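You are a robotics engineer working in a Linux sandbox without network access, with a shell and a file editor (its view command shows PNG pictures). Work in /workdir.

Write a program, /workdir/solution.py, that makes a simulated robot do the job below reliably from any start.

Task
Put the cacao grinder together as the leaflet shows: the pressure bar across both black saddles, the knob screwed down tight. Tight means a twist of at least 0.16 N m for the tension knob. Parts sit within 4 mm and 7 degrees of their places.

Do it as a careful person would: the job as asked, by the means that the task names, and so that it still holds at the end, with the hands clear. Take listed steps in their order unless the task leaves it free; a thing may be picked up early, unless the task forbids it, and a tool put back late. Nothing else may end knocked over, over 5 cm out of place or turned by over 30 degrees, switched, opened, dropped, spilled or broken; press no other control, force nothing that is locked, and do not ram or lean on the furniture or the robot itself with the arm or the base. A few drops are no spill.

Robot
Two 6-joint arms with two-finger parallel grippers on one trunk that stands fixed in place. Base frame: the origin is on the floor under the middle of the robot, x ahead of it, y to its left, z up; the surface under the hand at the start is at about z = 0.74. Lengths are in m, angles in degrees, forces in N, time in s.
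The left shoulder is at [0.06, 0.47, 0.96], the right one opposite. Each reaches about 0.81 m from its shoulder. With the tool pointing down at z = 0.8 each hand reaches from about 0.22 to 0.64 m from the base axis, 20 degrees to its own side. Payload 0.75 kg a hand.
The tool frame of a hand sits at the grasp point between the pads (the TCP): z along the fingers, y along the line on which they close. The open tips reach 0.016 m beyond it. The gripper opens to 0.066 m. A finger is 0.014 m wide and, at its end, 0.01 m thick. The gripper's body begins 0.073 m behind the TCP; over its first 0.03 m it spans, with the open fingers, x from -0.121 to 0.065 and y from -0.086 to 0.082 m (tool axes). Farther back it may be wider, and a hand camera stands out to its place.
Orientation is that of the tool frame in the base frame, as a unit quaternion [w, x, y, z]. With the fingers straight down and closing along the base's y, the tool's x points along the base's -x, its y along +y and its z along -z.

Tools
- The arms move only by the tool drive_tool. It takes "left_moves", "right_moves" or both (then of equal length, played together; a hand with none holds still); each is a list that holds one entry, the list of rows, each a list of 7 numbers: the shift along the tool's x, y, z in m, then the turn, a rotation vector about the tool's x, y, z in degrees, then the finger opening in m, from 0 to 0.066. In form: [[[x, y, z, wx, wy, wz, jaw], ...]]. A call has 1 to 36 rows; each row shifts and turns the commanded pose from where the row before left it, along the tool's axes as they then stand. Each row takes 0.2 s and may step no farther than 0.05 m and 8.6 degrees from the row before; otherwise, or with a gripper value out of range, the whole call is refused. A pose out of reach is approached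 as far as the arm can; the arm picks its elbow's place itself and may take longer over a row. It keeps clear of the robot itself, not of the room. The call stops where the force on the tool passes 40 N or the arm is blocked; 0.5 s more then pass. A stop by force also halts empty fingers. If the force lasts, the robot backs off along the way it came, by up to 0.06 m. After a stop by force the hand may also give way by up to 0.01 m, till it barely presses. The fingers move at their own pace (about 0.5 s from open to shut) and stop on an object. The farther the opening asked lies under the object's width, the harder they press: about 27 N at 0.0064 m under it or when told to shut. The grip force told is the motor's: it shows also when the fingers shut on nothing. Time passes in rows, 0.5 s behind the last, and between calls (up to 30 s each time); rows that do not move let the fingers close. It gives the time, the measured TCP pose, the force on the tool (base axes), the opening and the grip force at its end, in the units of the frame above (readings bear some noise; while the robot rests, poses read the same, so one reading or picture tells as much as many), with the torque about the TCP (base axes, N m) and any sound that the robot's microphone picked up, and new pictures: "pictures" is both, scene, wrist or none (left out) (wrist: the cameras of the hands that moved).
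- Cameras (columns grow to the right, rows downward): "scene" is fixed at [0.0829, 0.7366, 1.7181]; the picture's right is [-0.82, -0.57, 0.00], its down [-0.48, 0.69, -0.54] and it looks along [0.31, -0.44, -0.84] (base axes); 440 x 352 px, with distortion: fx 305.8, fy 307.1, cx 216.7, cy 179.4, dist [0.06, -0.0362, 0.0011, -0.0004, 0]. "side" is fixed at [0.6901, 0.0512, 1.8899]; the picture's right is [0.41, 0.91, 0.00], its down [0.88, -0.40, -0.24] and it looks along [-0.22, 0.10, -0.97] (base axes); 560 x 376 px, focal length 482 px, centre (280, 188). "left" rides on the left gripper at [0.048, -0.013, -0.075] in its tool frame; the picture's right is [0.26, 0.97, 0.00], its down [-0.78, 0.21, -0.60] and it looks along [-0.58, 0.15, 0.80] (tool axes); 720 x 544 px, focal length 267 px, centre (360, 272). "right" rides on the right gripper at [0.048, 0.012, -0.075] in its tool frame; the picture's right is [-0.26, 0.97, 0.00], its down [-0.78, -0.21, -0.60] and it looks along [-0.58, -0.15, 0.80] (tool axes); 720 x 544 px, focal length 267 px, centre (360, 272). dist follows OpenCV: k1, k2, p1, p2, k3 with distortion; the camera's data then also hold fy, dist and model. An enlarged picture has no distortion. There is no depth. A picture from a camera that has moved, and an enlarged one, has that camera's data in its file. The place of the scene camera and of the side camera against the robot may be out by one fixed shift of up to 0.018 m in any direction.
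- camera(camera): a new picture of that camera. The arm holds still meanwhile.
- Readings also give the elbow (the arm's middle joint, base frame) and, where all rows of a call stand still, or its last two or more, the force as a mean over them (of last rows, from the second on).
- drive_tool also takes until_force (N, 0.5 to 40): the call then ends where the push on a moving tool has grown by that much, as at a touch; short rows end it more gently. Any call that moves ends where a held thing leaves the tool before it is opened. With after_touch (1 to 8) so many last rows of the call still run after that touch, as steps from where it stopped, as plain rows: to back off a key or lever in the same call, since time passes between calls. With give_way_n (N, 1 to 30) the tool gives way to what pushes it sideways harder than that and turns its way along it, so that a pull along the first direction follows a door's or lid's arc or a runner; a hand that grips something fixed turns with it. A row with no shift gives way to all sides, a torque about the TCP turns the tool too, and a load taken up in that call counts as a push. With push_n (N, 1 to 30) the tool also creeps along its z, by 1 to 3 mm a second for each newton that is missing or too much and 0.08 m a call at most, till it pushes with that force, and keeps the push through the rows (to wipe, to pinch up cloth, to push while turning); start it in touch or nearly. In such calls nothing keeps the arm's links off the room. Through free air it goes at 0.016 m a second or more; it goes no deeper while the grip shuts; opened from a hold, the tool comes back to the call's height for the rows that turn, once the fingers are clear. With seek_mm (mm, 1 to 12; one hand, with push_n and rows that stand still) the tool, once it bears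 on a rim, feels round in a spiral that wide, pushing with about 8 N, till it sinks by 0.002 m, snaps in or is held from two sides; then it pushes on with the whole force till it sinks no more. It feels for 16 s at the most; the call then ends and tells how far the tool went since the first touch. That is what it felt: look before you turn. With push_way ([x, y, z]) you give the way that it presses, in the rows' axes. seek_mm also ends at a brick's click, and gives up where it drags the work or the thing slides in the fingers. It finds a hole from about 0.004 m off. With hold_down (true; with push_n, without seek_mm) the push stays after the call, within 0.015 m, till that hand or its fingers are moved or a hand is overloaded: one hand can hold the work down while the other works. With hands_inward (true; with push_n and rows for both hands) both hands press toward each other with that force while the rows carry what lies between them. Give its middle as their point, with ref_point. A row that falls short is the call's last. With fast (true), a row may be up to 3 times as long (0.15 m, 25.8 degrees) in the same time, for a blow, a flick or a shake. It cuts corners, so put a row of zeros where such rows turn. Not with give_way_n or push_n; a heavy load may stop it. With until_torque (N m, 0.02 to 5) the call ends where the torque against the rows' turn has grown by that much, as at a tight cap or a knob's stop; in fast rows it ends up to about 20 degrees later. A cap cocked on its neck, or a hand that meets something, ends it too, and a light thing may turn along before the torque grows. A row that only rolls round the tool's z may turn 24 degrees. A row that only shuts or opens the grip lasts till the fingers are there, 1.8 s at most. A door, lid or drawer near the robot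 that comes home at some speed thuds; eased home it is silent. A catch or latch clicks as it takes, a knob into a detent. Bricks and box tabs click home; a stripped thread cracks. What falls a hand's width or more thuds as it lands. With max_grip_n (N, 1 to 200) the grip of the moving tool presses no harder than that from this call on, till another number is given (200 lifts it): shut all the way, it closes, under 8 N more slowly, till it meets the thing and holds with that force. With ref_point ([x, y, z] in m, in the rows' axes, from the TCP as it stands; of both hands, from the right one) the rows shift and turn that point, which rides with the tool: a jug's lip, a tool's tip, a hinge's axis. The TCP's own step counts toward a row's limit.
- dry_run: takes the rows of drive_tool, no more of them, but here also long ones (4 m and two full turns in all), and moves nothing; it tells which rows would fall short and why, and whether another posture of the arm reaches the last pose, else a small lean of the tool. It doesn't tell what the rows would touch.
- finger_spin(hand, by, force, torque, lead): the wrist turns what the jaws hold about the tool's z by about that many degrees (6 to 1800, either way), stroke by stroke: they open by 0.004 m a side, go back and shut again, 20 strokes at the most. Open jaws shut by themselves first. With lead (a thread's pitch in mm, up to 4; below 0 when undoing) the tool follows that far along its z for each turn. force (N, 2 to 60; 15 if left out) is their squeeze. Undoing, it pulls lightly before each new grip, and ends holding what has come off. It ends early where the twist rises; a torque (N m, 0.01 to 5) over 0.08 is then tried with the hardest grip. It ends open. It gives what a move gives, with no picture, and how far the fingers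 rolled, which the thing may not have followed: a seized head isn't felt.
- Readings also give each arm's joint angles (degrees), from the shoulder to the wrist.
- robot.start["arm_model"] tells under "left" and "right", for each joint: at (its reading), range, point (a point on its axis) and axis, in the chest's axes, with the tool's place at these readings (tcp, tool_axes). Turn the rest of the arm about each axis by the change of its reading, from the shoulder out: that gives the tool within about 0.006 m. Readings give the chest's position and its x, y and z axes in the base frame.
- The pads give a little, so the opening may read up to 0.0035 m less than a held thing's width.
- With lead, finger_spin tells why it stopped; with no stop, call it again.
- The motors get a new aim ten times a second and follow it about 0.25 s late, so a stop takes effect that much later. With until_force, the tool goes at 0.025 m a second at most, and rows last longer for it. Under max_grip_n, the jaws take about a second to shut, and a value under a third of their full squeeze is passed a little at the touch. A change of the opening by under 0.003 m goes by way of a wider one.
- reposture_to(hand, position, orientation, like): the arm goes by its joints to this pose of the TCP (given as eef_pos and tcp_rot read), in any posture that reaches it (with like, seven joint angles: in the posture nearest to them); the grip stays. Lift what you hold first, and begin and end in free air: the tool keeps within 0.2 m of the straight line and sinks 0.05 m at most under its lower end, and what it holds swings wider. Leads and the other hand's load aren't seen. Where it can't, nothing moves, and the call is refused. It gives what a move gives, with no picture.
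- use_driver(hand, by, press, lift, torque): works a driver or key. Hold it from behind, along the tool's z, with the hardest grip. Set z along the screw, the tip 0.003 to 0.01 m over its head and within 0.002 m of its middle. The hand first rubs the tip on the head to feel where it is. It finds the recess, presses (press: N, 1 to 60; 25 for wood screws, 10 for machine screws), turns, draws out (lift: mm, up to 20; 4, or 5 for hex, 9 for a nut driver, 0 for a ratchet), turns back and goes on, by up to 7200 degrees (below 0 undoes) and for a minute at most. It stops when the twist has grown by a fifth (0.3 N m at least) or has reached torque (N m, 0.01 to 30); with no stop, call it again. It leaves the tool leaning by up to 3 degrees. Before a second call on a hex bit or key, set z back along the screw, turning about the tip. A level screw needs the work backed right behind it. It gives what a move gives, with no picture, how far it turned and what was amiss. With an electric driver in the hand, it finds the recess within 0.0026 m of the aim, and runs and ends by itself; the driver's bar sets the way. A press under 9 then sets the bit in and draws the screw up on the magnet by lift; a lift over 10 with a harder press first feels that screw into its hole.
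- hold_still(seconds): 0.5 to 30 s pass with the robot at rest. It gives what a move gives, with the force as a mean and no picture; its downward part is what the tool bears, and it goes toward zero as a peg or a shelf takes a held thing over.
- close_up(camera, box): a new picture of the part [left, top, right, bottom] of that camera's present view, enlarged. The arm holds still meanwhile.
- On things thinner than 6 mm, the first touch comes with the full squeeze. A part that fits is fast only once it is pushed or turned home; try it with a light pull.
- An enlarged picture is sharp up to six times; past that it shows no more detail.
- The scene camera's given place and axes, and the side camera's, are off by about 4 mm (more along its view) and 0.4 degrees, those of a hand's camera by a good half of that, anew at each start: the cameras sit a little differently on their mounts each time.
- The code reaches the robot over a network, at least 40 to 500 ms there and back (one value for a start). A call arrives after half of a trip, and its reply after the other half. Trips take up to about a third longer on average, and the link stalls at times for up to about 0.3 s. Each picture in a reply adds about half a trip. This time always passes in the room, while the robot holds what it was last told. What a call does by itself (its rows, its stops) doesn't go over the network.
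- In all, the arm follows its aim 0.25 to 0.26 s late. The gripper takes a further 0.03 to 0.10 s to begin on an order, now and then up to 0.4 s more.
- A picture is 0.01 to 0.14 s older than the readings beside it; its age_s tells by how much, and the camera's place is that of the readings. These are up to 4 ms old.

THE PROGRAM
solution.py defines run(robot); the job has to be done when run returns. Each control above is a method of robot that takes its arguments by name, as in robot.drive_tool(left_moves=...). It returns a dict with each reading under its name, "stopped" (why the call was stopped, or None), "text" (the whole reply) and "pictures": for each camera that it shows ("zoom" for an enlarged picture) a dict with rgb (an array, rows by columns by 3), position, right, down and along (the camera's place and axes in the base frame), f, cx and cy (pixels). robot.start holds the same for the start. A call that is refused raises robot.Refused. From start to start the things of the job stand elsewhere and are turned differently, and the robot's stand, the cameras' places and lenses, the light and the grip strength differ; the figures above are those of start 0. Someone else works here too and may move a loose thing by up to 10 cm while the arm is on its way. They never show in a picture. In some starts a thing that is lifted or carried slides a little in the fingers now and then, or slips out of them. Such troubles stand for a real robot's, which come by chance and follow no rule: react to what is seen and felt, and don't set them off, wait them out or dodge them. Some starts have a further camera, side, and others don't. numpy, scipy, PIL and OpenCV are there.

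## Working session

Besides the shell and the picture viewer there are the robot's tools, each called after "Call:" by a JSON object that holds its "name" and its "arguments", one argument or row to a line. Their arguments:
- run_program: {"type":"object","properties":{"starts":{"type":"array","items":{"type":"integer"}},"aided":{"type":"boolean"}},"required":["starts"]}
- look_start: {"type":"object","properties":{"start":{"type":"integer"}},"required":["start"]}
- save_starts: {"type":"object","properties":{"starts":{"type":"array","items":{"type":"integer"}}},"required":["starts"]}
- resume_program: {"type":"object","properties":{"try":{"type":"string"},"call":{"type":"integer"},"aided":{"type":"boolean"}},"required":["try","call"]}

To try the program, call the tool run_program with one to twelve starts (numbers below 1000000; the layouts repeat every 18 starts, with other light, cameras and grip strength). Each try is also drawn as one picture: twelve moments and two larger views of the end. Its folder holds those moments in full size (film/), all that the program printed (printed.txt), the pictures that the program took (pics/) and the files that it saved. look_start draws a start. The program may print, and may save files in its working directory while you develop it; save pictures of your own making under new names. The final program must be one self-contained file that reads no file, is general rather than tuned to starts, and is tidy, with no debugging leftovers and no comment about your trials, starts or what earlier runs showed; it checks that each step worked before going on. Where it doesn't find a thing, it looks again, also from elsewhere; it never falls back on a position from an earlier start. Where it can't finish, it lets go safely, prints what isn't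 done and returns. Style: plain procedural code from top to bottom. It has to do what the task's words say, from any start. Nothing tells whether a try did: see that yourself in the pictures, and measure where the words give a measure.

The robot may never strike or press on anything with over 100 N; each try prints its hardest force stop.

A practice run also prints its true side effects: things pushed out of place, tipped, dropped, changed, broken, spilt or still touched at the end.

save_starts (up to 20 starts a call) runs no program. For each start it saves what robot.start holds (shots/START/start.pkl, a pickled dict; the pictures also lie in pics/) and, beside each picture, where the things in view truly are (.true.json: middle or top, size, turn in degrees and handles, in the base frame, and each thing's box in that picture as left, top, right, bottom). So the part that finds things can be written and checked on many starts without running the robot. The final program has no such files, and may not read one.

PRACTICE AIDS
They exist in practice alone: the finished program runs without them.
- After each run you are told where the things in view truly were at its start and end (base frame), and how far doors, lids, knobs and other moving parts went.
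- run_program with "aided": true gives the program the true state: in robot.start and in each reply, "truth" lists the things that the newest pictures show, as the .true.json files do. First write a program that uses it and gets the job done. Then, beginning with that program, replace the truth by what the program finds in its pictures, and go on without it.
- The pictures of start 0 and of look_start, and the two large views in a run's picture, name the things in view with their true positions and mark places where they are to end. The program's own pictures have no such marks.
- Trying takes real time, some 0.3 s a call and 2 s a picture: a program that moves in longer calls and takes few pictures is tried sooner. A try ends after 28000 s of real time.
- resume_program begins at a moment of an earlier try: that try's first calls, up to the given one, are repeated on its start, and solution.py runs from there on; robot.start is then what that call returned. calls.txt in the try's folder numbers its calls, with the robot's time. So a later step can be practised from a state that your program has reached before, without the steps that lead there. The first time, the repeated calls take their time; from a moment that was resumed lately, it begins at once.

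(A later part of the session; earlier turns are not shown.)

```bash
cd /workdir; ls; wc -l src/*.py dev/*.py
```

```text
dev
ov.py
pics
runs
shots
solution.py
src
start0
tr.py
    62 src/p0_head.py
   138 src/p1_shape.py
    63 src/p2_parts.py
   210 src/p3_fit.py
   221 src/p4_arm.py
   113 src/p5_calib.py
   343 src/p6_find.py
   321 src/p7_plan.py
   258 src/p8_act.py
    85 dev/base0.py
    10 dev/c1.py
    10 dev/c2.py
    11 dev/c3.py
    22 dev/c4.py
    16 dev/c5.py
     8 dev/c6.py
    12 dev/c7.py
    25 dev/c8.py
    66 dev/common.py
    25 dev/d1.py
    14 dev/d2.py
    34 dev/dims.py
    11 dev/f1.py
     9 dev/f2.py
     8 dev/f3.py
    19 dev/f4.py
    14 dev/f5.py
     4 dev/f6.py
     6 dev/f7.py
    12 dev/f8.py
    10 dev/f9.py
    15 dev/g1.py
    16 dev/g2.py
     8 dev/g3.py
    84 dev/harness.py
     4 dev/load.py
    23 dev/m_cradle.py
    56 dev/m_rest.py
     9 dev/mont.py
    18 dev/o1.py
     4 dev/pre.py
     8 dev/s1.py
    35 dev/survey_probe.py
     9 dev/t1.py
     4 dev/t10.py
    18 dev/t11.py
    10 dev/t12.py
    22 dev/t13.py
     7 dev/t14.py
    32 dev/t15.py
    37 dev/t16.py
    20 dev/t17.py
    14 dev/t18.py
    16 dev/t19.py
    37 dev/t2.py
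     9 dev/t20.py
     5 dev/t21.py
    14 dev/t3.py
    17 dev/t4.py
     8 dev/t5.py
     6 dev/t6.py
     4 dev/t7.py
    10 dev/t8.py
    15 dev/t9.py
  2754 total
```

```bash
cd /workdir; cat src/p0_head.py src/p1_shape.py src/p2_parts.py
```

```text
"""Puts the cacao grinder together, steering by the hand cameras and shape models of the parts."""
import functools
import itertools

import cv2
import numpy as np
from scipy.spatial import ConvexHull
from scipy.spatial.transform import Rotation

cv2.setNumThreads(1)
MM = 0.001
UP = np.array([0.0, 0.0, 1.0])
inv = np.linalg.inv
norm = np.linalg.norm


# ---------------------------------------------------------------- poses

def rot(x=0.0, y=0.0, z=0.0):
    """Rotation matrix of a rotation vector in degrees."""
    return cv2.Rodrigues(np.radians([x, y, z]))[0]


def rotvec(R):
    return Rotation.from_matrix(R[:3, :3]).as_rotvec(degrees=True)


def frame(R=None, p=(0, 0, 0)):
    T = np.eye(4)
    if R is not None:
        T[:3, :3] = R
    T[:3, 3] = p
    return T


def shift(x=0.0, y=0.0, z=0.0):
    return frame(p=(x, y, z))


def turn(x=0.0, y=0.0, z=0.0):
    return frame(rot(x, y, z))


def carry(T, points):
    return np.asarray(points) @ T[:3, :3].T + T[:3, 3]


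def unit(v):
    return v / np.maximum(norm(v, axis=-1, keepdims=True), 1e-12)


def gap(A, B):
    """Distance and angle between two poses."""
    return norm(A[:3, 3] - B[:3, 3]), norm(rotvec(A[:3, :3].T @ B[:3, :3]))


def swing(a, b):
    """The shortest rotation that takes direction a to direction b."""
    axis = np.cross(a, b)
    if norm(axis) < 1e-9 and np.dot(a, b) < 0:
        axis = np.cross(a, [0.3, 0.5, 0.8])
    return rot(*unit(axis) * np.degrees(np.arctan2(norm(np.cross(a, b)), np.dot(a, b))))


# ---------------------------------------------------------------- shape models (lengths given in mm)
# An edge sample is a row: point, tangent, the normals of its two faces, bevel radius, smooth flag, length.

def edge_samples(a, b, n1, n2, bevel=0.0, smooth=False, spacing=1.5 * MM):
    a, b = np.asarray(a, float), np.asarray(b, float)
    length = norm(b - a)
    count = max(1, round((length - 2 * bevel) / spacing))
    along = bevel + (np.arange(count) + 0.5) / count * (length - 2 * bevel)
    rest = np.r_[unit(b - a), n1, n2, bevel, smooth, length / count]
    return np.hstack([a + np.outer(along, unit(b - a)), np.tile(rest, (count, 1))])


def hull(corners, bevel=0.0, smooth=False):
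    """A convex solid through these corners; a smooth one shows only its outline."""
    corners = np.array(corners, float) * MM
    shape = ConvexHull(corners)
    planes, edges = shape.equations, []
    for i, others in enumerate(shape.neighbors):
        for j in others:
            if j > i and planes[i, :3] @ planes[j, :3] < (0.999999 if smooth else 0.99):
                a, b = corners[np.intersect1d(shape.simplices[i], shape.simplices[j])]
                edges.append(edge_samples(a, b, planes[i, :3], planes[j, :3], bevel * MM, smooth))
    planes = planes[np.unique(planes.round(7) + 0.0, axis=0, return_index=True)[1]]
    return {"planes": planes, "radius": None, "hole": None, "edges": np.vstack(edges), "corners": corners}


def block(xs, ys, zs, bevel=0.0):
    return hull(list(itertools.product(xs, ys, zs)), bevel)


def circle_edges(radius, z, facing, outward=1, bevel=0.0):
    """The rim where a flat face that looks along facing * z meets a round wall."""
    count = int(np.clip(2 * np.pi * radius / 1.0, 36, 240))
    angle = np.arange(count) * 2 * np.pi / count
    radial = np.stack([np.cos(angle), np.sin(angle), 0 * angle], 1)
    rest = np.tile([0, 0, facing, bevel * MM, 0, 2 * np.pi * radius * MM / count], (count, 1))
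    return np.hstack([(radial * radius + UP * z) * MM, np.cross(UP, radial), outward * radial, rest])


def rod(radius, z0, z1, bevel=0.0):
    """A round solid along z."""
    radial = [np.array([np.cos(a), np.sin(a), 0]) for a in np.radians(np.arange(0, 360, 6))]
    half = rot(z=3)
    edges = [circle_edges(radius, z0, -1, bevel=bevel), circle_edges(radius, z1, 1, bevel=bevel)]
    edges += [edge_samples((r * radius + UP * (z0 + bevel)) * MM, (r * radius + UP * (z1 - bevel)) * MM,
                           half @ r, half.T @ r, smooth=True) for r in radial]
    corners = np.array([r * radius + UP * z for r in radial[::3] for z in (z0, z1)]) * MM
    return {"planes": np.array([[0, 0, -1, z0 * MM], [0, 0, 1, -z1 * MM]]), "radius": radius * MM,
            "hole": None, "edges": np.vstack(edges), "corners": corners}


def star(radius, wave, lobes, z0, z1, bevel):
    """A solid along z with a wavy outline."""
    angle = np.radians(np.arange(0, 360, 3))
    ring = (radius + wave * np.cos(lobes * angle))[:, None] * np.stack([np.cos(angle), np.sin(angle), 0 * angle], 1)
    sides = np.roll(ring, -1, 0) - ring
    outward = unit(np.cross(sides, UP))
    edges = []
    for i, point in enumerate(ring):
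        edges.append(edge_samples((point + UP * (z0 + bevel)) * MM, (point + UP * (z1 - bevel)) * MM,
                                  outward[i - 1], outward[i], smooth=True))
        for z, facing in ((z0, -UP), (z1, UP)):
            edges.append([np.r_[(point + sides[i] / 2 + UP * z) * MM, unit(sides[i]), outward[i], facing,
                                bevel * MM, 0, norm(sides[i]) * MM]])
    corners = np.vstack([ring[::4] + UP * z0, ring[::4] + UP * z1]) * MM
    return {**rod(radius - wave, z0, z1), "edges": np.vstack(edges), "corners": corners}


def pierced(solid, hole, *mouths):
    """The solid with a hole along z. The hole, and its chamfered mouth, are given as the solids that fill them."""
    rims = np.vstack([filler["edges"] for filler in (hole, *mouths)])
    rims = rims[np.abs(rims[:, 5]) < 0.5]
    rims[:, [6, 7, 9, 10]] *= -1
    walls = hole["planes"][np.abs(hole["planes"][:, 2]) < 0.5]
    return {**solid, "hole": {"planes": walls, "radius": hole["radius"]}, "edges": np.vstack([solid["edges"], rims])}


def depth_inside(solid, points):
    """How deep the points lie in the solid; negative outside."""
    depth = np.full(len(points), np.inf)
    if len(solid["planes"]):
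        depth = -(points @ solid["planes"][:, :3].T + solid["planes"][:, 3]).max(1)
    if solid["radius"]:
        depth = np.minimum(depth, solid["radius"] - np.hypot(points[:, 0], points[:, 1]))
    if solid.get("hole"):
        depth = np.minimum(depth, -depth_inside(solid["hole"], points))
    return depth


def model(*solids, creases=()):
    """Joins solids, dropping the edges that lie buried or in a seam; creases are further edges to look for."""
    edges = list(creases)
    for solid in solids:
        own = solid["edges"]
        keep = np.ones(len(own), bool)
        for other in solids:
            if other is not solid:
                for n1, n2 in ((own[:, 6:9], own[:, 9:12]), (own[:, 9:12], own[:, 6:9])):
                    keep &= depth_inside(other, own[:, :3] + 0.2 * MM * n1 - 0.1 * MM * n2) < 0
        edges.append(own[keep])
    corners = np.vstack([solid["corners"] for solid in solids])
    corners = corners[ConvexHull(corners).vertices]
    middle = (corners.min(0) + corners.max(0)) / 2
    return {"solids": solids, "edges": np.vstack(edges), "corners": corners, "middle": middle,
            "reach": norm(corners - middle, axis=1).max()}


def ray_span(solid, eye, rays):
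    """Where the rays eye + t * ray enter and leave a convex solid."""
    enter, leave = np.full(len(rays), -np.inf), np.full(len(rays), np.inf)
    if len(solid["planes"]):
        slope = solid["planes"][:, :3] @ rays.T + 1e-15
        t = -(solid["planes"][:, :3] @ eye + solid["planes"][:, 3])[:, None] / slope
        enter, leave = np.where(slope < 0, t, -np.inf).max(0), np.where(slope > 0, t, np.inf).min(0)
    if solid["radius"]:
        a, b = (rays[:, :2] ** 2).sum(1) + 1e-15, rays[:, :2] @ eye[:2]
        root = b * b - a * (eye[:2] @ eye[:2] - solid["radius"] ** 2)
        half = np.sqrt(np.maximum(root, 0))
        enter = np.maximum(enter, np.where(root > 0, (-b - half) / a, np.inf))
        leave = np.minimum(leave, (-b + half) / a)
    return enter, leave


def first_hit(shape, T, eye, rays):
    """The t at which each ray eye + t * ray first meets the placed shape; infinite if it misses."""
    eye, rays = carry(inv(T), eye), rays @ T[:3, :3]
    hit = np.full(len(rays), np.inf)
    offset = shape["middle"] - eye
    near = np.flatnonzero(offset @ offset - (unit(rays) @ offset) ** 2 < shape["reach"] ** 2)
    for solid in shape["solids"] if len(near) else ():
        enter, leave = ray_span(solid, eye, rays[near])
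        if solid["hole"]:
            hole_in, hole_out = ray_span(solid["hole"], eye, rays[near])
            enter = np.where((hole_in <= enter) & (hole_out > enter), hole_out, enter)
        hit[near] = np.minimum(hit[near], np.where((enter < leave) & (leave > 0), enter, np.inf))
    return hit


# ---------------------------------------------------------------- the parts and the hand
# In the grinder's frame x runs along the runners' axles, the front looks along -y and z = 0 is its foot.

def square(half, z0, z1, bevel=0.0):
    return block((-half, half), (-half, half), (z0, z1), bevel)


def base_shape():
    angle = np.radians(np.arange(0, 360, 9))
    outline = np.stack([np.cos(angle), np.sin(angle)], 1)
    outline /= norm(outline, 3.7, axis=1, keepdims=True)
    body = hull([(*point * half, z) for half, z in ((99.9, 4.7), (98.3, 45), (96.8, 60.2), (89, 67.5))
                 for point in outline], smooth=True)
    return model(body, rod(72, 67.5, 72), *SHAFT["solids"])


def cradle_shape():
    solids = [pierced(block((-22.75, 22.75), (-12.9, 12.9), (40.6, 59), 0.35), square(7.46, 40.6, 59))]
    for s in (1, -1):
        solids.append(pierced(block((-7.9, 7.9), (s * 12.9, s * 86), (47, 58.9), 0.35),
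                              block((-2.95, 2.95), (s * 43.86, s * 81.55), (47, 58.9))))
        for xs in ((s * 23.6, s * 32.45), (s * 68.9, s * 77.6)):
            foot = ((33.94, 0), (33.94, 8.75), (16.97, 15.8))
            prong = ((4.54, 15.8), (16.97, 15.8), (11.95, 41), (6.38, 41), (4.54, 37.8))
            solids.append(hull([(x, k * y, z) for x in xs for k in (1, -1) for y, z in foot], 0.35))
            solids += [hull([(x, k * y, z) for x in xs for y, z in prong], 0.35) for k in (1, -1)]
        solids += [block((s * 32.45, s * 68.9), (k * 28.4, k * 33.94), (0, 8.4), 0.35) for k in (1, -1)]
    return model(*solids)


def finger(side, opening, grown=0.0):
    """The two solids of a finger in the tool frame, the opening in mm."""
    layers = (((-1.6, 8.4), (0, 1.8), 16.4 + grown), ((-19.9, 18.4), (5.2, 25.4), -34.6), ((-26, 30), (6, 29), -47),
              ((-28, 30), (7, 29), -57), ((-23, 21), (8, 29), -73))
    return [hull([(x + i * grown, side * (opening / 2 + y + j * grown), z) for xs, ys, z in part
                  for i, x in zip((-1, 1), xs) for j, y in zip((-1, 1), ys)]) for part in (layers[:2], layers[1:])]


SHAFT = model(rod(8.8, 72, 122.8), square(5.9, 122.8, 164.5), square(4.4, 164.5, 166.5), rod(3.85, 166.5, 206.3),
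              rod(2.95, 206.3, 208))
SHAPES = {
    "base": base_shape(),
    "drum": model(pierced(rod(95, 0, 71.6), rod(93.3, 0, 71.6)), pierced(rod(93.3, 0, 13.2), rod(9.3, 0, 13.2)),
                  pierced(rod(15.75, 13.2, 48.8), rod(9.3, 13.2, 48.8)), pierced(rod(15.15, 48.8, 50), rod(9.3, 48.8, 50))),
    "ring": model(pierced(rod(16, 0, 8), rod(9, 1, 7), rod(9.9, 0, 8))),
    "cradle": cradle_shape(),
    "runner": model(rod(26, -16.3, 16.3, 2), rod(4, -26.5, 26.5, 0.8)),
    "saddle": model(block((-26.6, 26.6), (-7.9, 7.9), (26.5, 38), 0.8),
                    *[block((s * 18.65, s * 26.65), (-4, 4), (0, 26.5), 0.6) for s in (1, -1)]),
    "scraper": model(block((-21, 21), (-6.8, 6.8), (62.1, 78), 1.2), block((-18.2, 18.2), (-2, 2), (0, 62.1), 0.5)),
    "bar": model(pierced(block((-68, 68), (-11, 11), (0, 10), 0.2), square(7.15, 0, 10))),
    "seat": model(pierced(rod(13, 0, 8), rod(4.4, 0.8, 7.2), rod(5.2, 0, 8))),
    "spring": model(pierced(rod(9.2, 0, 20, 1), rod(6.8, 0, 20))),
    "knob": model(star(17.8, 1.75, 5, 12.5, 25, 1.7), rod(9.9, 0, 12.5)),
    "board": model(block((-420, 420), (-180, 180), (-14, 0), 1.5)),
    "holder": model(block((-25, 25), (-38.5, 38.5), (0, 40))),
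    "rest": model(block((-70, 70), (-24, 24), (0, 9))),
}
HAND_BODY = [block((-30, 20), (-84, 82), (-103, -74)), block((40, 64), (-24, 24), (-92, -68)),
             block((-119, -78), (-23, 23), (-130, -95)), block((-78, -30), (-18, 18), (-125, -103)),
             block((-42, 28), (-30, 30), (-230, -103))]
```

```bash
cd /workdir; cat src/p3_fit.py src/p4_arm.py
```

```text
# ---------------------------------------------------------------- fitting shapes to pictures
# A view holds a picture and its camera's pose. A scene is a list of (shape, pose).

def make_view(picture, pose=None):
    if pose is None:
        pose = frame(np.stack([picture["right"], picture["down"], picture["along"]], 1), picture["position"])
        pose[:3, :3] = Rotation.from_matrix(pose[:3, :3]).as_matrix()
    return {"rgb": picture["rgb"], "pose": pose, "f": picture["f"], "blurred": {},
            "centre": np.array([picture["cx"], picture["cy"]]) - 0.5}


def project(view, points):
    local = carry(inv(view["pose"]), points)
    return local[..., :2] / np.maximum(local[..., 2:], 1e-3) * view["f"] + view["centre"]


def pixel_rays(view, pixels):
    flat = (np.asarray(pixels, float) - view["centre"]) / view["f"]
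    return np.concatenate([flat, np.ones(flat.shape[:-1] + (1,))], -1) @ view["pose"][:3, :3].T


def in_picture(view, pixels, margin=3):
    height, width = view["rgb"].shape[:2]
    return ((pixels >= margin) & (pixels < [width - margin, height - margin])).all(-1)


def blurred(view, sigma):
    """The logarithm of the picture, so that an edge counts the same in light and shade."""
    if sigma not in view["blurred"]:
        view["blurred"][sigma] = cv2.GaussianBlur(np.log(view["rgb"].astype(np.float32) + 14), (0, 0), sigma)
    return view["blurred"][sigma]


def sample(image, pixels):
    pixels = pixels.astype(np.float32)
    return cv2.remap(image, pixels[..., 0], pixels[..., 1], cv2.INTER_LINEAR, borderMode=cv2.BORDER_REPLICATE)


def in_the_way(scene, eye, points):
    """The placed shapes that come near enough to the lines of sight to hide some of the points."""
    if not len(scene) or not len(points):
        return []
    target = (points.min(0) + points.max(0)) / 2 - eye
    middles = np.array([T[:3, :3] @ shape["middle"] + T[:3, 3] for shape, T in scene]) - eye
    along = np.clip(middles @ target / (target @ target), 0, 1)
    room = norm(middles - along[:, None] * target, axis=1) - norm(np.ptp(points, axis=0)) / 2
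    return [(shape, T) for (shape, T), free in zip(scene, room) if free < shape["reach"]]


def seen_edges(view, scene, blockers=(), most=400):
    """The scene's edge samples that the view shows: points, tangents, outward ways, and which are outlines."""
    eye, rows = view["pose"][:3, 3], []
    for shape, T in scene:
        edges = shape["edges"]
        sight = unit(carry(inv(T), eye) - edges[:, :3])
        front1, front2 = (sight * edges[:, 6:9]).sum(1) > 0, (sight * edges[:, 9:12]).sum(1) > 0
        keep = (front1 != front2) | (front1 & front2 & (edges[:, 13] == 0))
        keep &= in_picture(view, project(view, carry(T, edges[:, :3])), 5)
        edges, sight, outline = edges[keep], sight[keep], (front1 != front2)[keep]
        n1, n2, bevel = edges[:, 6:9], edges[:, 9:12], edges[:, 12:13]
        across = np.cross(edges[:, 3:6], sight)
        weight = norm(across, axis=1) * edges[:, 14]
        across = unit(across) * np.sign((across * (n1 + n2)).sum(1))[:, None]
        outward = np.where(outline[:, None], across, unit(n1 + n2))
        points = edges[:, :3] + bevel * (outward - (n1 + n2) / (1 + (n1 * n2).sum(1))[:, None])
        rows.append(np.column_stack([carry(T, points), edges[:, 3:6] @ T[:3, :3].T, outward @ T[:3, :3].T, outline,
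                                     weight / norm(carry(T, points) - eye, axis=1) * shape.get("weight", 1),
                                     carry(T, edges[:, :3] + 0.3 * MM * unit(n1 + n2))]))
    rows = np.vstack(rows)
    for limit, things in ((3 * most, list(scene) + list(blockers)), (most, ())):
        if len(rows) > limit:
            total = np.cumsum(rows[:, 10])
            rows = rows[np.unique(np.searchsorted(total, (np.arange(limit) + 0.5) / limit * total[-1]))]
            rows[:, 10] = 1
        for shape, T in in_the_way(things, eye, rows[:, 11:]):
            rows = rows[first_hit(shape, T, eye, rows[:, 11:] - eye) > 1]
    return rows[:, :3], rows[:, 3:6], rows[:, 6:9], rows[:, 9] > 0


def image_normals(view, points, tangents):
    pixels = project(view, points)
    along = unit(project(view, points + 1e-4 * tangents) - pixels)
    return pixels, np.stack([-along[:, 1], along[:, 0]], 1)


def find_edges(view, pixels, normals, reach):
    """The three clearest edges within reach pixels of each point along its normal: offsets and strengths.

    An edge counts only if one of its sides is smooth, which rules out the speckles of stone."""
    stride = 1 if reach < 12 else 2 if reach < 30 else 4
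    image = blurred(view, 0.8 * stride)
    steps = np.arange(-int(reach / stride) - 9, int(reach / stride) + 10) * stride
    line = pixels[:, None] + steps[:, None] * normals[:, None]
    along = np.stack([normals[:, 1], -normals[:, 0]], 1)[:, None] * (1.5 + stride)
    strips = np.stack([sample(image, line + k * along) for k in (-1, 0, 1)])
    slopes = strips[:, :, 2:] - strips[:, :, :-2]
    mean = slopes.mean(0)
    strength = np.sqrt((mean ** 2).mean(2)) - 0.7 * np.sqrt(((slopes - mean) ** 2).mean((0, 3)))
    unrest = cv2.blur(np.sqrt((slopes ** 2).mean((0, 3))), (5, 1))
    left, mid, right = strength[:, 7:-9], strength[:, 8:-8], strength[:, 9:-7]
    peak = np.maximum(mid - 0.9 * np.minimum(unrest[:, 2:-14], unrest[:, 14:-2]), 0)
    peak *= (mid >= left) & (mid > right) & in_picture(view, line[:, 9:-9], 1)
    offsets = steps[9:-9] + stride * np.clip(0.5 * (left - right) / np.minimum(left - 2 * mid + right, -1e-9), -1, 1)
    best = np.argsort(-peak, 1)[:, :3]
    peak = np.take_along_axis(peak, best, 1)
    return np.take_along_axis(offsets, best, 1), peak ** 2 / (peak ** 2 + 0.055 ** 2)


def nudge(step, pivot):
    """The motion for a small step (shift, then rotation vector in radians) about the pivot."""
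    R = rot(*np.degrees(step[3:]))
    return frame(R, pivot + step[:3] - R @ pivot)


def spread(shifts, turns, axes=np.eye(3)):
    """The information matrix of a pose that is known to so many mm and degrees along the given axes."""
    info = np.zeros((6, 6))
    info[:3, :3] = axes @ np.diag(np.broadcast_to(np.array(shifts) * MM, 3) ** -2.0) @ axes.T
    info[3:, 3:] = axes @ np.diag(np.broadcast_to(np.radians(turns), 3) ** -2.0) @ axes.T
    return info


def edge_slopes(view, points, normals, pivot):
    """How each point moves along its image normal with a small step of the scene about the pivot."""
    R, eye = view["pose"][:3, :3], view["pose"][:3, 3]
    local = (points - eye) @ R
    pull = np.column_stack([normals, -(normals * local[:, :2]).sum(1) / local[:, 2]]) * (view["f"] / local[:, 2:]) @ R.T
    return np.hstack([pull, np.cross(points - pivot, pull)])


def fit(views, scene, prior, reach, blockers=(), start=None, pivot=None, most=400):
    """Moves the scene as one body until its edges lie on the pictures' edges.

    reach is how far off (m) an edge may be at first. Gives the motion, the share of edges found and the
    information matrix of the result about the pivot."""
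    motion = np.eye(4) if start is None else start
    pivot = carry(scene[0][1], scene[0][0]["middle"]) if pivot is None else pivot
    pixel = min(norm(pivot - view["pose"][:3, 3]) / view["f"] for view in views)
    reach, share, info = max(reach / pixel, 4.0), 0.0, prior
    while True:
        found = []
        for view in views:
            placed = [(shape, motion @ T) for shape, T in scene]
            points, tangents, _, _ = seen_edges(view, placed, list(blockers) + view.get("blockers", []), most)
            if len(points) >= 8:
                pixels, normals = image_normals(view, points, tangents)
                offsets, strengths = find_edges(view, pixels, normals, reach)
                targets = (pixels * normals).sum(1)[:, None] + offsets
                found.append((view, carry(inv(motion), points), normals, targets, strengths))
        if not found:
            return motion, 0.0, prior
        for width in np.maximum(reach * np.array([0.5, 0.4, 0.3, 0.22, 0.16]), 0.9):
            centre = carry(motion, pivot)
            info = prior.copy()
            pull = -prior @ np.r_[centre - pivot, np.radians(rotvec(motion))]
            support = []
            for view, points, normals, targets, strengths in found:
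                points = carry(motion, points)
                miss = targets - (project(view, points) * normals).sum(1)[:, None]
                weights = strengths * np.exp(-0.5 * (miss / width) ** 2)
                weights *= 0.12 / width ** 2 / (weights.sum(1, keepdims=True) + 0.3)
                slopes = edge_slopes(view, points, normals, centre)
                info += slopes.T @ (slopes * weights.sum(1, keepdims=True))
                pull += slopes.T @ (weights * miss).sum(1)
                support.append((strengths * np.exp(-0.5 * (miss / max(1.3, 0.25 * MM / pixel)) ** 2)).max(1))
            motion = nudge(np.linalg.solve(info, pull), centre) @ motion
            share = np.concatenate(support).mean()
        if reach <= 4:
            return motion, share, info
        reach = max(reach * 0.42, 4.0)


def edge_maps(view, scale):
    """For eight directions, how clearly the shrunken picture has an edge across that direction."""
    if ("maps", scale) not in view["blurred"]:
        small = cv2.resize(blurred(view, 0.8), None, fx=1 / scale, fy=1 / scale, interpolation=cv2.INTER_AREA)
        gx, gy = cv2.Sobel(small, -1, 1, 0) / 4, cv2.Sobel(small, -1, 0, 1) / 4
        xx, xy, yy = (cv2.GaussianBlur(product.mean(2), (0, 0), 0.8) for product in (gx * gx, gx * gy, gy * gy))
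        total, angles = xx + yy, np.arange(8) * np.pi / 4
        maps = [((xx - yy) * np.cos(a) + 2 * xy * np.sin(a)) / (total + 0.08 ** 2) for a in angles]
        maps = np.maximum(np.array(maps, np.float32), 0) ** 2
        view["blurred"]["maps", scale] = np.pad(maps, ((0, 0), (60, 62), (60, 62)), constant_values=0.1)
    return view["blurred"]["maps", scale]


def slide_search(view, scene, reach, blockers=(), count=1):
    """Slides the scene's edges over the picture by up to reach (m). Gives the best (score, motion) pairs."""
    points, tangents, _, _ = seen_edges(view, scene, list(blockers) + view.get("blockers", []), 250)
    if len(points) < 8:
        return []
    pixels, normals = image_normals(view, points, tangents)
    middle = points.mean(0)
    depth = carry(inv(view["pose"]), middle)[2]
    scale = int(np.clip(np.ptp(pixels, axis=0).max() / 70, 1, 6))
    span = int(min(reach / depth * view["f"] / scale + 1, 60))
    maps = edge_maps(view, scale)[:, 60 - span:, 60 - span:]
    cells = np.round((pixels + 0.5) / scale - 0.5).astype(int)
    ways = np.round(np.arctan2(normals[:, 1], normals[:, 0]) / (np.pi / 8)).astype(int) % 8
    score = np.zeros((2 * span + 1, 2 * span + 1), np.float32)
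    for way, (x, y) in zip(ways.tolist(), cells.tolist()):
        score += maps[way, y:y + 2 * span + 1, x:x + 2 * span + 1]
    score /= len(cells)
    ys, xs = np.nonzero(score >= cv2.dilate(score, np.ones((5, 5))))
    results = []
    for i in np.argsort(-score[ys, xs])[:count]:
        slide = np.array([xs[i] - span, ys[i] - span, 0]) * scale * depth / view["f"]
        results.append((score[ys[i], xs[i]], frame(p=view["pose"][:3, :3] @ slide)))
    return results


# ---------------------------------------------------------------- the arms
# An arm's "errors" are what its readings don't tell: six joint offsets, six gives under gravity, and the shift and
# turn of its foot and of its camera's mount. "eye" is the camera's nominal pose in the tool frame.

SHOULDER = np.array([0.06, 0.47, 0.96])
UPPER_ARM, FOREARM, HAND = np.array([0.05958, 0.0, 0.30005]), 0.3, 0.19977
LOWEST = np.array([-170, -100, 24, -170, 10, -172])
HIGHEST = np.array([170, 67, 172, 170, 119, 172])
FRICTION, FRICTION_GROWTH = np.array([0.25, 0.7, 0.45, 0.25, 0.28, 0.36]), np.array([0, 0.06, 0, 0, 0, 0])
SAG, SCATTER = np.array([0, 0.18, 0.1, 0.5, 0.3, 0]), np.array([0.04, 0.1, 0.12, 0.1, 0.12, 0.1])
LOAD_SAG, SHOULDER_LIFT = np.array([0, 0.16, 0.14, 0.5, 0.25, 0.3]), 10.4
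MASS_CENTRES = np.array([(0.02, 0, 0.2, 1), (0.1, 0, 0, 1), (0.25, 0, 0, 1), (0.045, 0, 0, 1), (-0.012, 0, -0.11, 1),
                         (0, 0, 0.02, 1)])
DOWN = np.diag([-1.0, 1.0, -1.0])
OPEN = 0.066
USUAL_ERRORS = np.r_[np.zeros(6), 0, -0.01, 0.1, 0.3, 0, -0.2, np.zeros(12)]
ERROR_SPREADS = np.r_[1, 1, 1, 3, 2, 2, 0.01, 0.06, 0.1, 0.3, 0.3, 0.3, [5 * MM] * 3, 0.007, 0.007, 0.001,
                      [0.4 * MM] * 3, [0.006] * 3]


def chain(side, q):
    """The frames of the six joints, each turning about its own z, y, y, x, y, x; the tool's frame comes last."""
    steps = (frame(rot(z=-side * q[0]), SHOULDER * [1, side, 1]), turn(y=q[1]), frame(rot(y=q[2] - 90), UPPER_ARM),
             turn(x=-side * q[3]), frame(rot(y=q[4]), (FOREARM, 0, 0)), turn(x=-side * q[5]),
             frame(rot(y=90), (HAND, 0, 0)))
    return list(itertools.accumulate(steps, np.matmul))


def joint_axes(side, frames):
    return np.array([T[:3, k] * (1 if k == 1 else -side) for T, k in zip(frames, (2, 1, 1, 0, 1, 0))])


def jacobian(side, q, point):
    """How the point (m) and the tool's turn (degrees) change with each degree of each joint."""
    frames = chain(side, q)[:6]
    axes = joint_axes(side, frames)
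    return np.hstack([np.radians(np.cross(axes, point - np.array(frames)[:, :3, 3])), axes]).T


def gravity_torque(arm, q):
    frames = np.array(chain(arm["side"], q))
    links, masses = np.array([1, 2, 3, 4, 6, 6]), np.array([0.8, 0.32, 0.41, 0.12, 0.62, arm["load"]])
    centres = np.einsum("mij,mj->mi", frames[links, :3], MASS_CENTRES)
    levers = centres[:, None] - frames[:6, :3, 3]
    axes = joint_axes(arm["side"], frames)
    return -9.81 * masses @ ((axes[:, 0] * levers[..., 1] - axes[:, 1] * levers[..., 0]) * (np.arange(6) <= links[:, None]))


def foot(arm):
    return nudge(arm["errors"][12:18], SHOULDER * [1, arm["side"], 1])


def tool_pose(arm, q=None, torque=None):
    """Where the tool truly is at these readings."""
    q = arm["q"] if q is None else q
    torque = gravity_torque(arm, q) if torque is None else torque
    return foot(arm) @ chain(arm["side"], q + arm["errors"][:6] + arm["errors"][6:12] * torque)[-1]


def camera_mount(arm):
    return arm["eye"] @ nudge(arm["errors"][18:], np.zeros(3))


def solve(side, poses):
    """The true joint angles, elbow up, for each tool pose; not a number where it is out of reach."""
    R = poses[..., :3, :3]
    x, y, z = np.moveaxis(poses[..., :3, 3] - HAND * R[..., 2] - SHOULDER * [1, side, 1], -1, 0)
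    heading, out, upper = np.arctan2(y, x), np.hypot(x, y), norm(UPPER_ARM)
    cosine = (upper ** 2 + out ** 2 + z ** 2 - FOREARM ** 2) / (2 * upper * np.hypot(out, z))
    rise = np.arctan2(z, out) + np.arccos(np.where(np.abs(cosine) < 1, cosine, np.nan))
    dip = -np.arctan2(z - upper * np.sin(rise), out - upper * np.cos(rise))
    along = np.stack([np.cos(heading) * np.cos(dip), np.sin(heading) * np.cos(dip), -np.sin(dip)], -1)
    across = np.stack([-np.sin(heading), np.cos(heading), 0 * heading], -1)
    M = np.stack([along, across, np.cross(along, across)], -2) @ R
    shoulder = np.arctan2(UPPER_ARM[2], UPPER_ARM[0]) - rise
    return np.degrees(np.stack([-side * heading, shoulder, dip + np.pi / 2 - shoulder,
                                -side * np.arctan2(M[..., 1, 2], -M[..., 2, 2]), np.arccos(M[..., 0, 2].clip(-1, 1)),
                                -side * np.arctan2(M[..., 0, 1], -M[..., 0, 0])], -1))


def within_limits(q):
    bracket_at_forearm = (np.abs(q[..., 5]) > 120) & (q[..., 4] > 104)
    return ((q > LOWEST) & (q < HIGHEST)).all(-1) & ~bracket_at_forearm


def rough_joints(arm, poses):
    """The readings for each tool pose, leaving out the give."""
    return solve(arm["side"], inv(foot(arm)) @ poses) - arm["errors"][:6]


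def joints_for(arm, T):
    """The readings at which the tool truly is at T, or None."""
    q = rough_joints(arm, T)
    return None if np.isnan(q).any() else q - arm["errors"][6:12] * gravity_torque(arm, q)


def read_pose(arm, reply):
    w, x, y, z = reply[arm["hand"] + "_tcp_rot"]
    return frame(Rotation.from_quat([x, y, z, w]).as_matrix(), reply[arm["hand"] + "_eef_pos"])


def take_readings(arm, reply):
    """Keeps the opening and the joint angles, sharpened by the pose reading."""
    q = np.delete(np.array(reply[arm["hand"] + "_joint angles"], float), 2)
    read, reckoned = read_pose(arm, reply), chain(arm["side"], q)[-1]
    miss = np.r_[read[:3, 3] - reckoned[:3, 3], rotvec(read @ inv(reckoned))]
    weight = np.repeat([1 / (0.1 * MM), 1 / 0.04], 3)
    slopes = np.vstack([jacobian(arm["side"], q, read[:3, 3]) * weight[:, None], np.eye(6) / 0.035])
    arm["q"] = q + np.linalg.lstsq(slopes, np.r_[miss * weight, np.zeros(6)], rcond=None)[0]
    arm["opening"] = reply[arm["hand"] + "_gripper_width"]


def make_arm(robot, hand):
    arm = {"robot": robot, "hand": hand, "side": 1 if hand == "left" else -1, "errors": USUAL_ERRORS, "load": 0.0,
           "jaw": OPEN, "held": None, "way": np.zeros(6), "habit": np.zeros((3, 6)),
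           "lens": make_view(robot.start["pictures"][hand])}
    take_readings(arm, robot.start)
    arm["eye"] = inv(read_pose(arm, robot.start)) @ arm["lens"]["pose"]
    arm["aim"], arm["command"] = arm["q"], read_pose(arm, robot.start)
    return arm


def send(arm, aims, pace=1.0, rest=0, **options):
    """Runs the motors' aim through these joint angles. Tells whether it got through without a stop."""
    poses, last = [], arm["aim"]
    for aim in aims:
        count = 1
        while True:
            steps = [chain(arm["side"], q)[-1] for q in np.linspace(last, aim, count + 1)]
            longest = max(max(np.array(gap(a, b)) / [0.045, 8.0]) for a, b in zip(steps, steps[1:])) / pace
            if longest <= 1:
                break
            count = max(count + 1, int(count * longest))
        poses, last = poses + steps[1:], aim
    poses += [poses[-1] if poses else arm["command"]] * rest
    moves = [inv(a) @ b for a, b in zip([arm["command"]] + poses, poses)]
    rows = [[float(x) for x in (*move[:3, 3], *rotvec(move), arm["jaw"])] for move in moves]
    arm["aim"], arm["command"] = last, poses[-1]
    for first in range(0, len(rows), 36):
        arm["reply"] = arm["robot"].drive_tool(**{arm["hand"] + "_moves": [rows[first:first + 36]]}, **options)
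        take_readings(arm, arm["reply"])
        if arm["reply"]["stopped"]:
            arm["stop"] = arm["reply"]["stopped"]
            sync(arm, arm["q"])
            return False
    return True


def sync(arm, q):
    """Goes to these joint angles by an absolute order, after which the robot's commanded pose is known exactly."""
    T = chain(arm["side"], q + lead(arm, q, 0))[-1]
    x, y, z, w = Rotation.from_matrix(T[:3, :3]).as_quat().tolist()
    try:
        arm["reply"] = arm["robot"].reposture_to(hand=arm["hand"], position=T[:3, 3].tolist(), orientation=[w, x, y, z],
                                                 like=np.insert(q, 2, 0).tolist())
        take_readings(arm, arm["reply"])
        arm["aim"], arm["command"] = q + lead(arm, q, 0), T
    except arm["robot"].Refused:
        arm["aim"], arm["command"] = arm["q"], chain(arm["side"], arm["q"])[-1]
    arm["way"] = np.zeros(6)


def lead(arm, q, way):
    """How far the motors' aim must lie from q for each joint to get there, moving this way (0: at rest)."""
    torque = gravity_torque(arm, q)
    sag = SAG * torque + (LOAD_SAG * (torque - gravity_torque({**arm, "load": 0.0}, q)) if arm["load"] > 0.05 else 0)
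    habit = arm["habit"][1] + np.where(way > 0, way * arm["habit"][2], -way * arm["habit"][0])
    return way * (FRICTION + FRICTION_GROWTH * np.abs(torque)) - sag + habit


def overloaded(arm, q):
    """Whether the shoulder can only hold or lower the arm here, but not raise it."""
    return gravity_torque(arm, q)[1] > SHOULDER_LIFT


def learn(arm, before):
    """Improves the lead by how far the joints that have just moved freely came to rest from their aim."""
    moved = (arm["q"] - before) * arm["way"] > 0.2
    surprise = np.clip(arm["aim"] - arm["q"] - lead(arm, arm["q"], arm["way"]), -0.6, 0.6) * moved
    arm["habit"] = arm["habit"] + surprise * np.array([0.3 * (arm["way"] < 0), [0.3] * 6, 0.3 * (arm["way"] > 0)])


def follow(arm, path, pace=1.0, rest=0, free=True):
    """Moves the joints through these readings, leading each by its friction."""
    aims, before, last = [], arm["q"], arm["q"]
    for q in path:
        arm["way"] = np.where(np.abs(q - last) > 0.05, np.sign(q - last), 0)
        aims.append(q + lead(arm, q, arm["way"]))
        before, last = last, q
    through = send(arm, aims, pace, rest)
    if through and free:
        learn(arm, before)
    return through


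def settle(arm, T, point, within=0.5 * MM, height=1.5 * MM, tries=6, yaw=0.7):
    """Corrects by the readings until this point of the tool is where T puts it. Gives the distance left."""
    tolerance = np.array([within, within, height, 1.0, 1.0, yaw]) * 0.5
    for attempt in range(tries + 1):
        now = tool_pose(arm)
        miss = np.r_[carry(T, point) - carry(now, point), rotvec(T @ inv(now))]
        if attempt == tries or norm(miss / tolerance) < 2.2:
            return norm(miss[:2])
        slopes = jacobian(arm["side"], arm["q"], carry(now, point)) / tolerance[:, None]
        best, heavy = None, overloaded(arm, arm["q"])
        for used in itertools.product((0, 1), repeat=6):
            step = np.linalg.solve((slopes * used).T @ (slopes * used) + np.eye(6), (slopes * used).T @ (miss / tolerance))
            turning_back = np.sign(step) != arm["way"]
            scatter = used * SCATTER * (1 + 0.7 * turning_back)
            cost = norm(miss / tolerance - slopes @ step) ** 2 + norm(slopes * scatter) ** 2
            if any(used) and not (heavy and step[1] < 0) and (best is None or cost < best[0]):
                best = cost, step
        step = best[1]
        way = np.sign(step.round(6))
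        fresh = arm["q"] + step + lead(arm, arm["q"], way * 0.9)
        aim = np.where((way == arm["way"]) & (way != 0), arm["aim"] + step, fresh)
        arm["way"] = way
        if not send(arm, np.linspace(arm["aim"], aim, 3)[1:]):
            return np.inf
```

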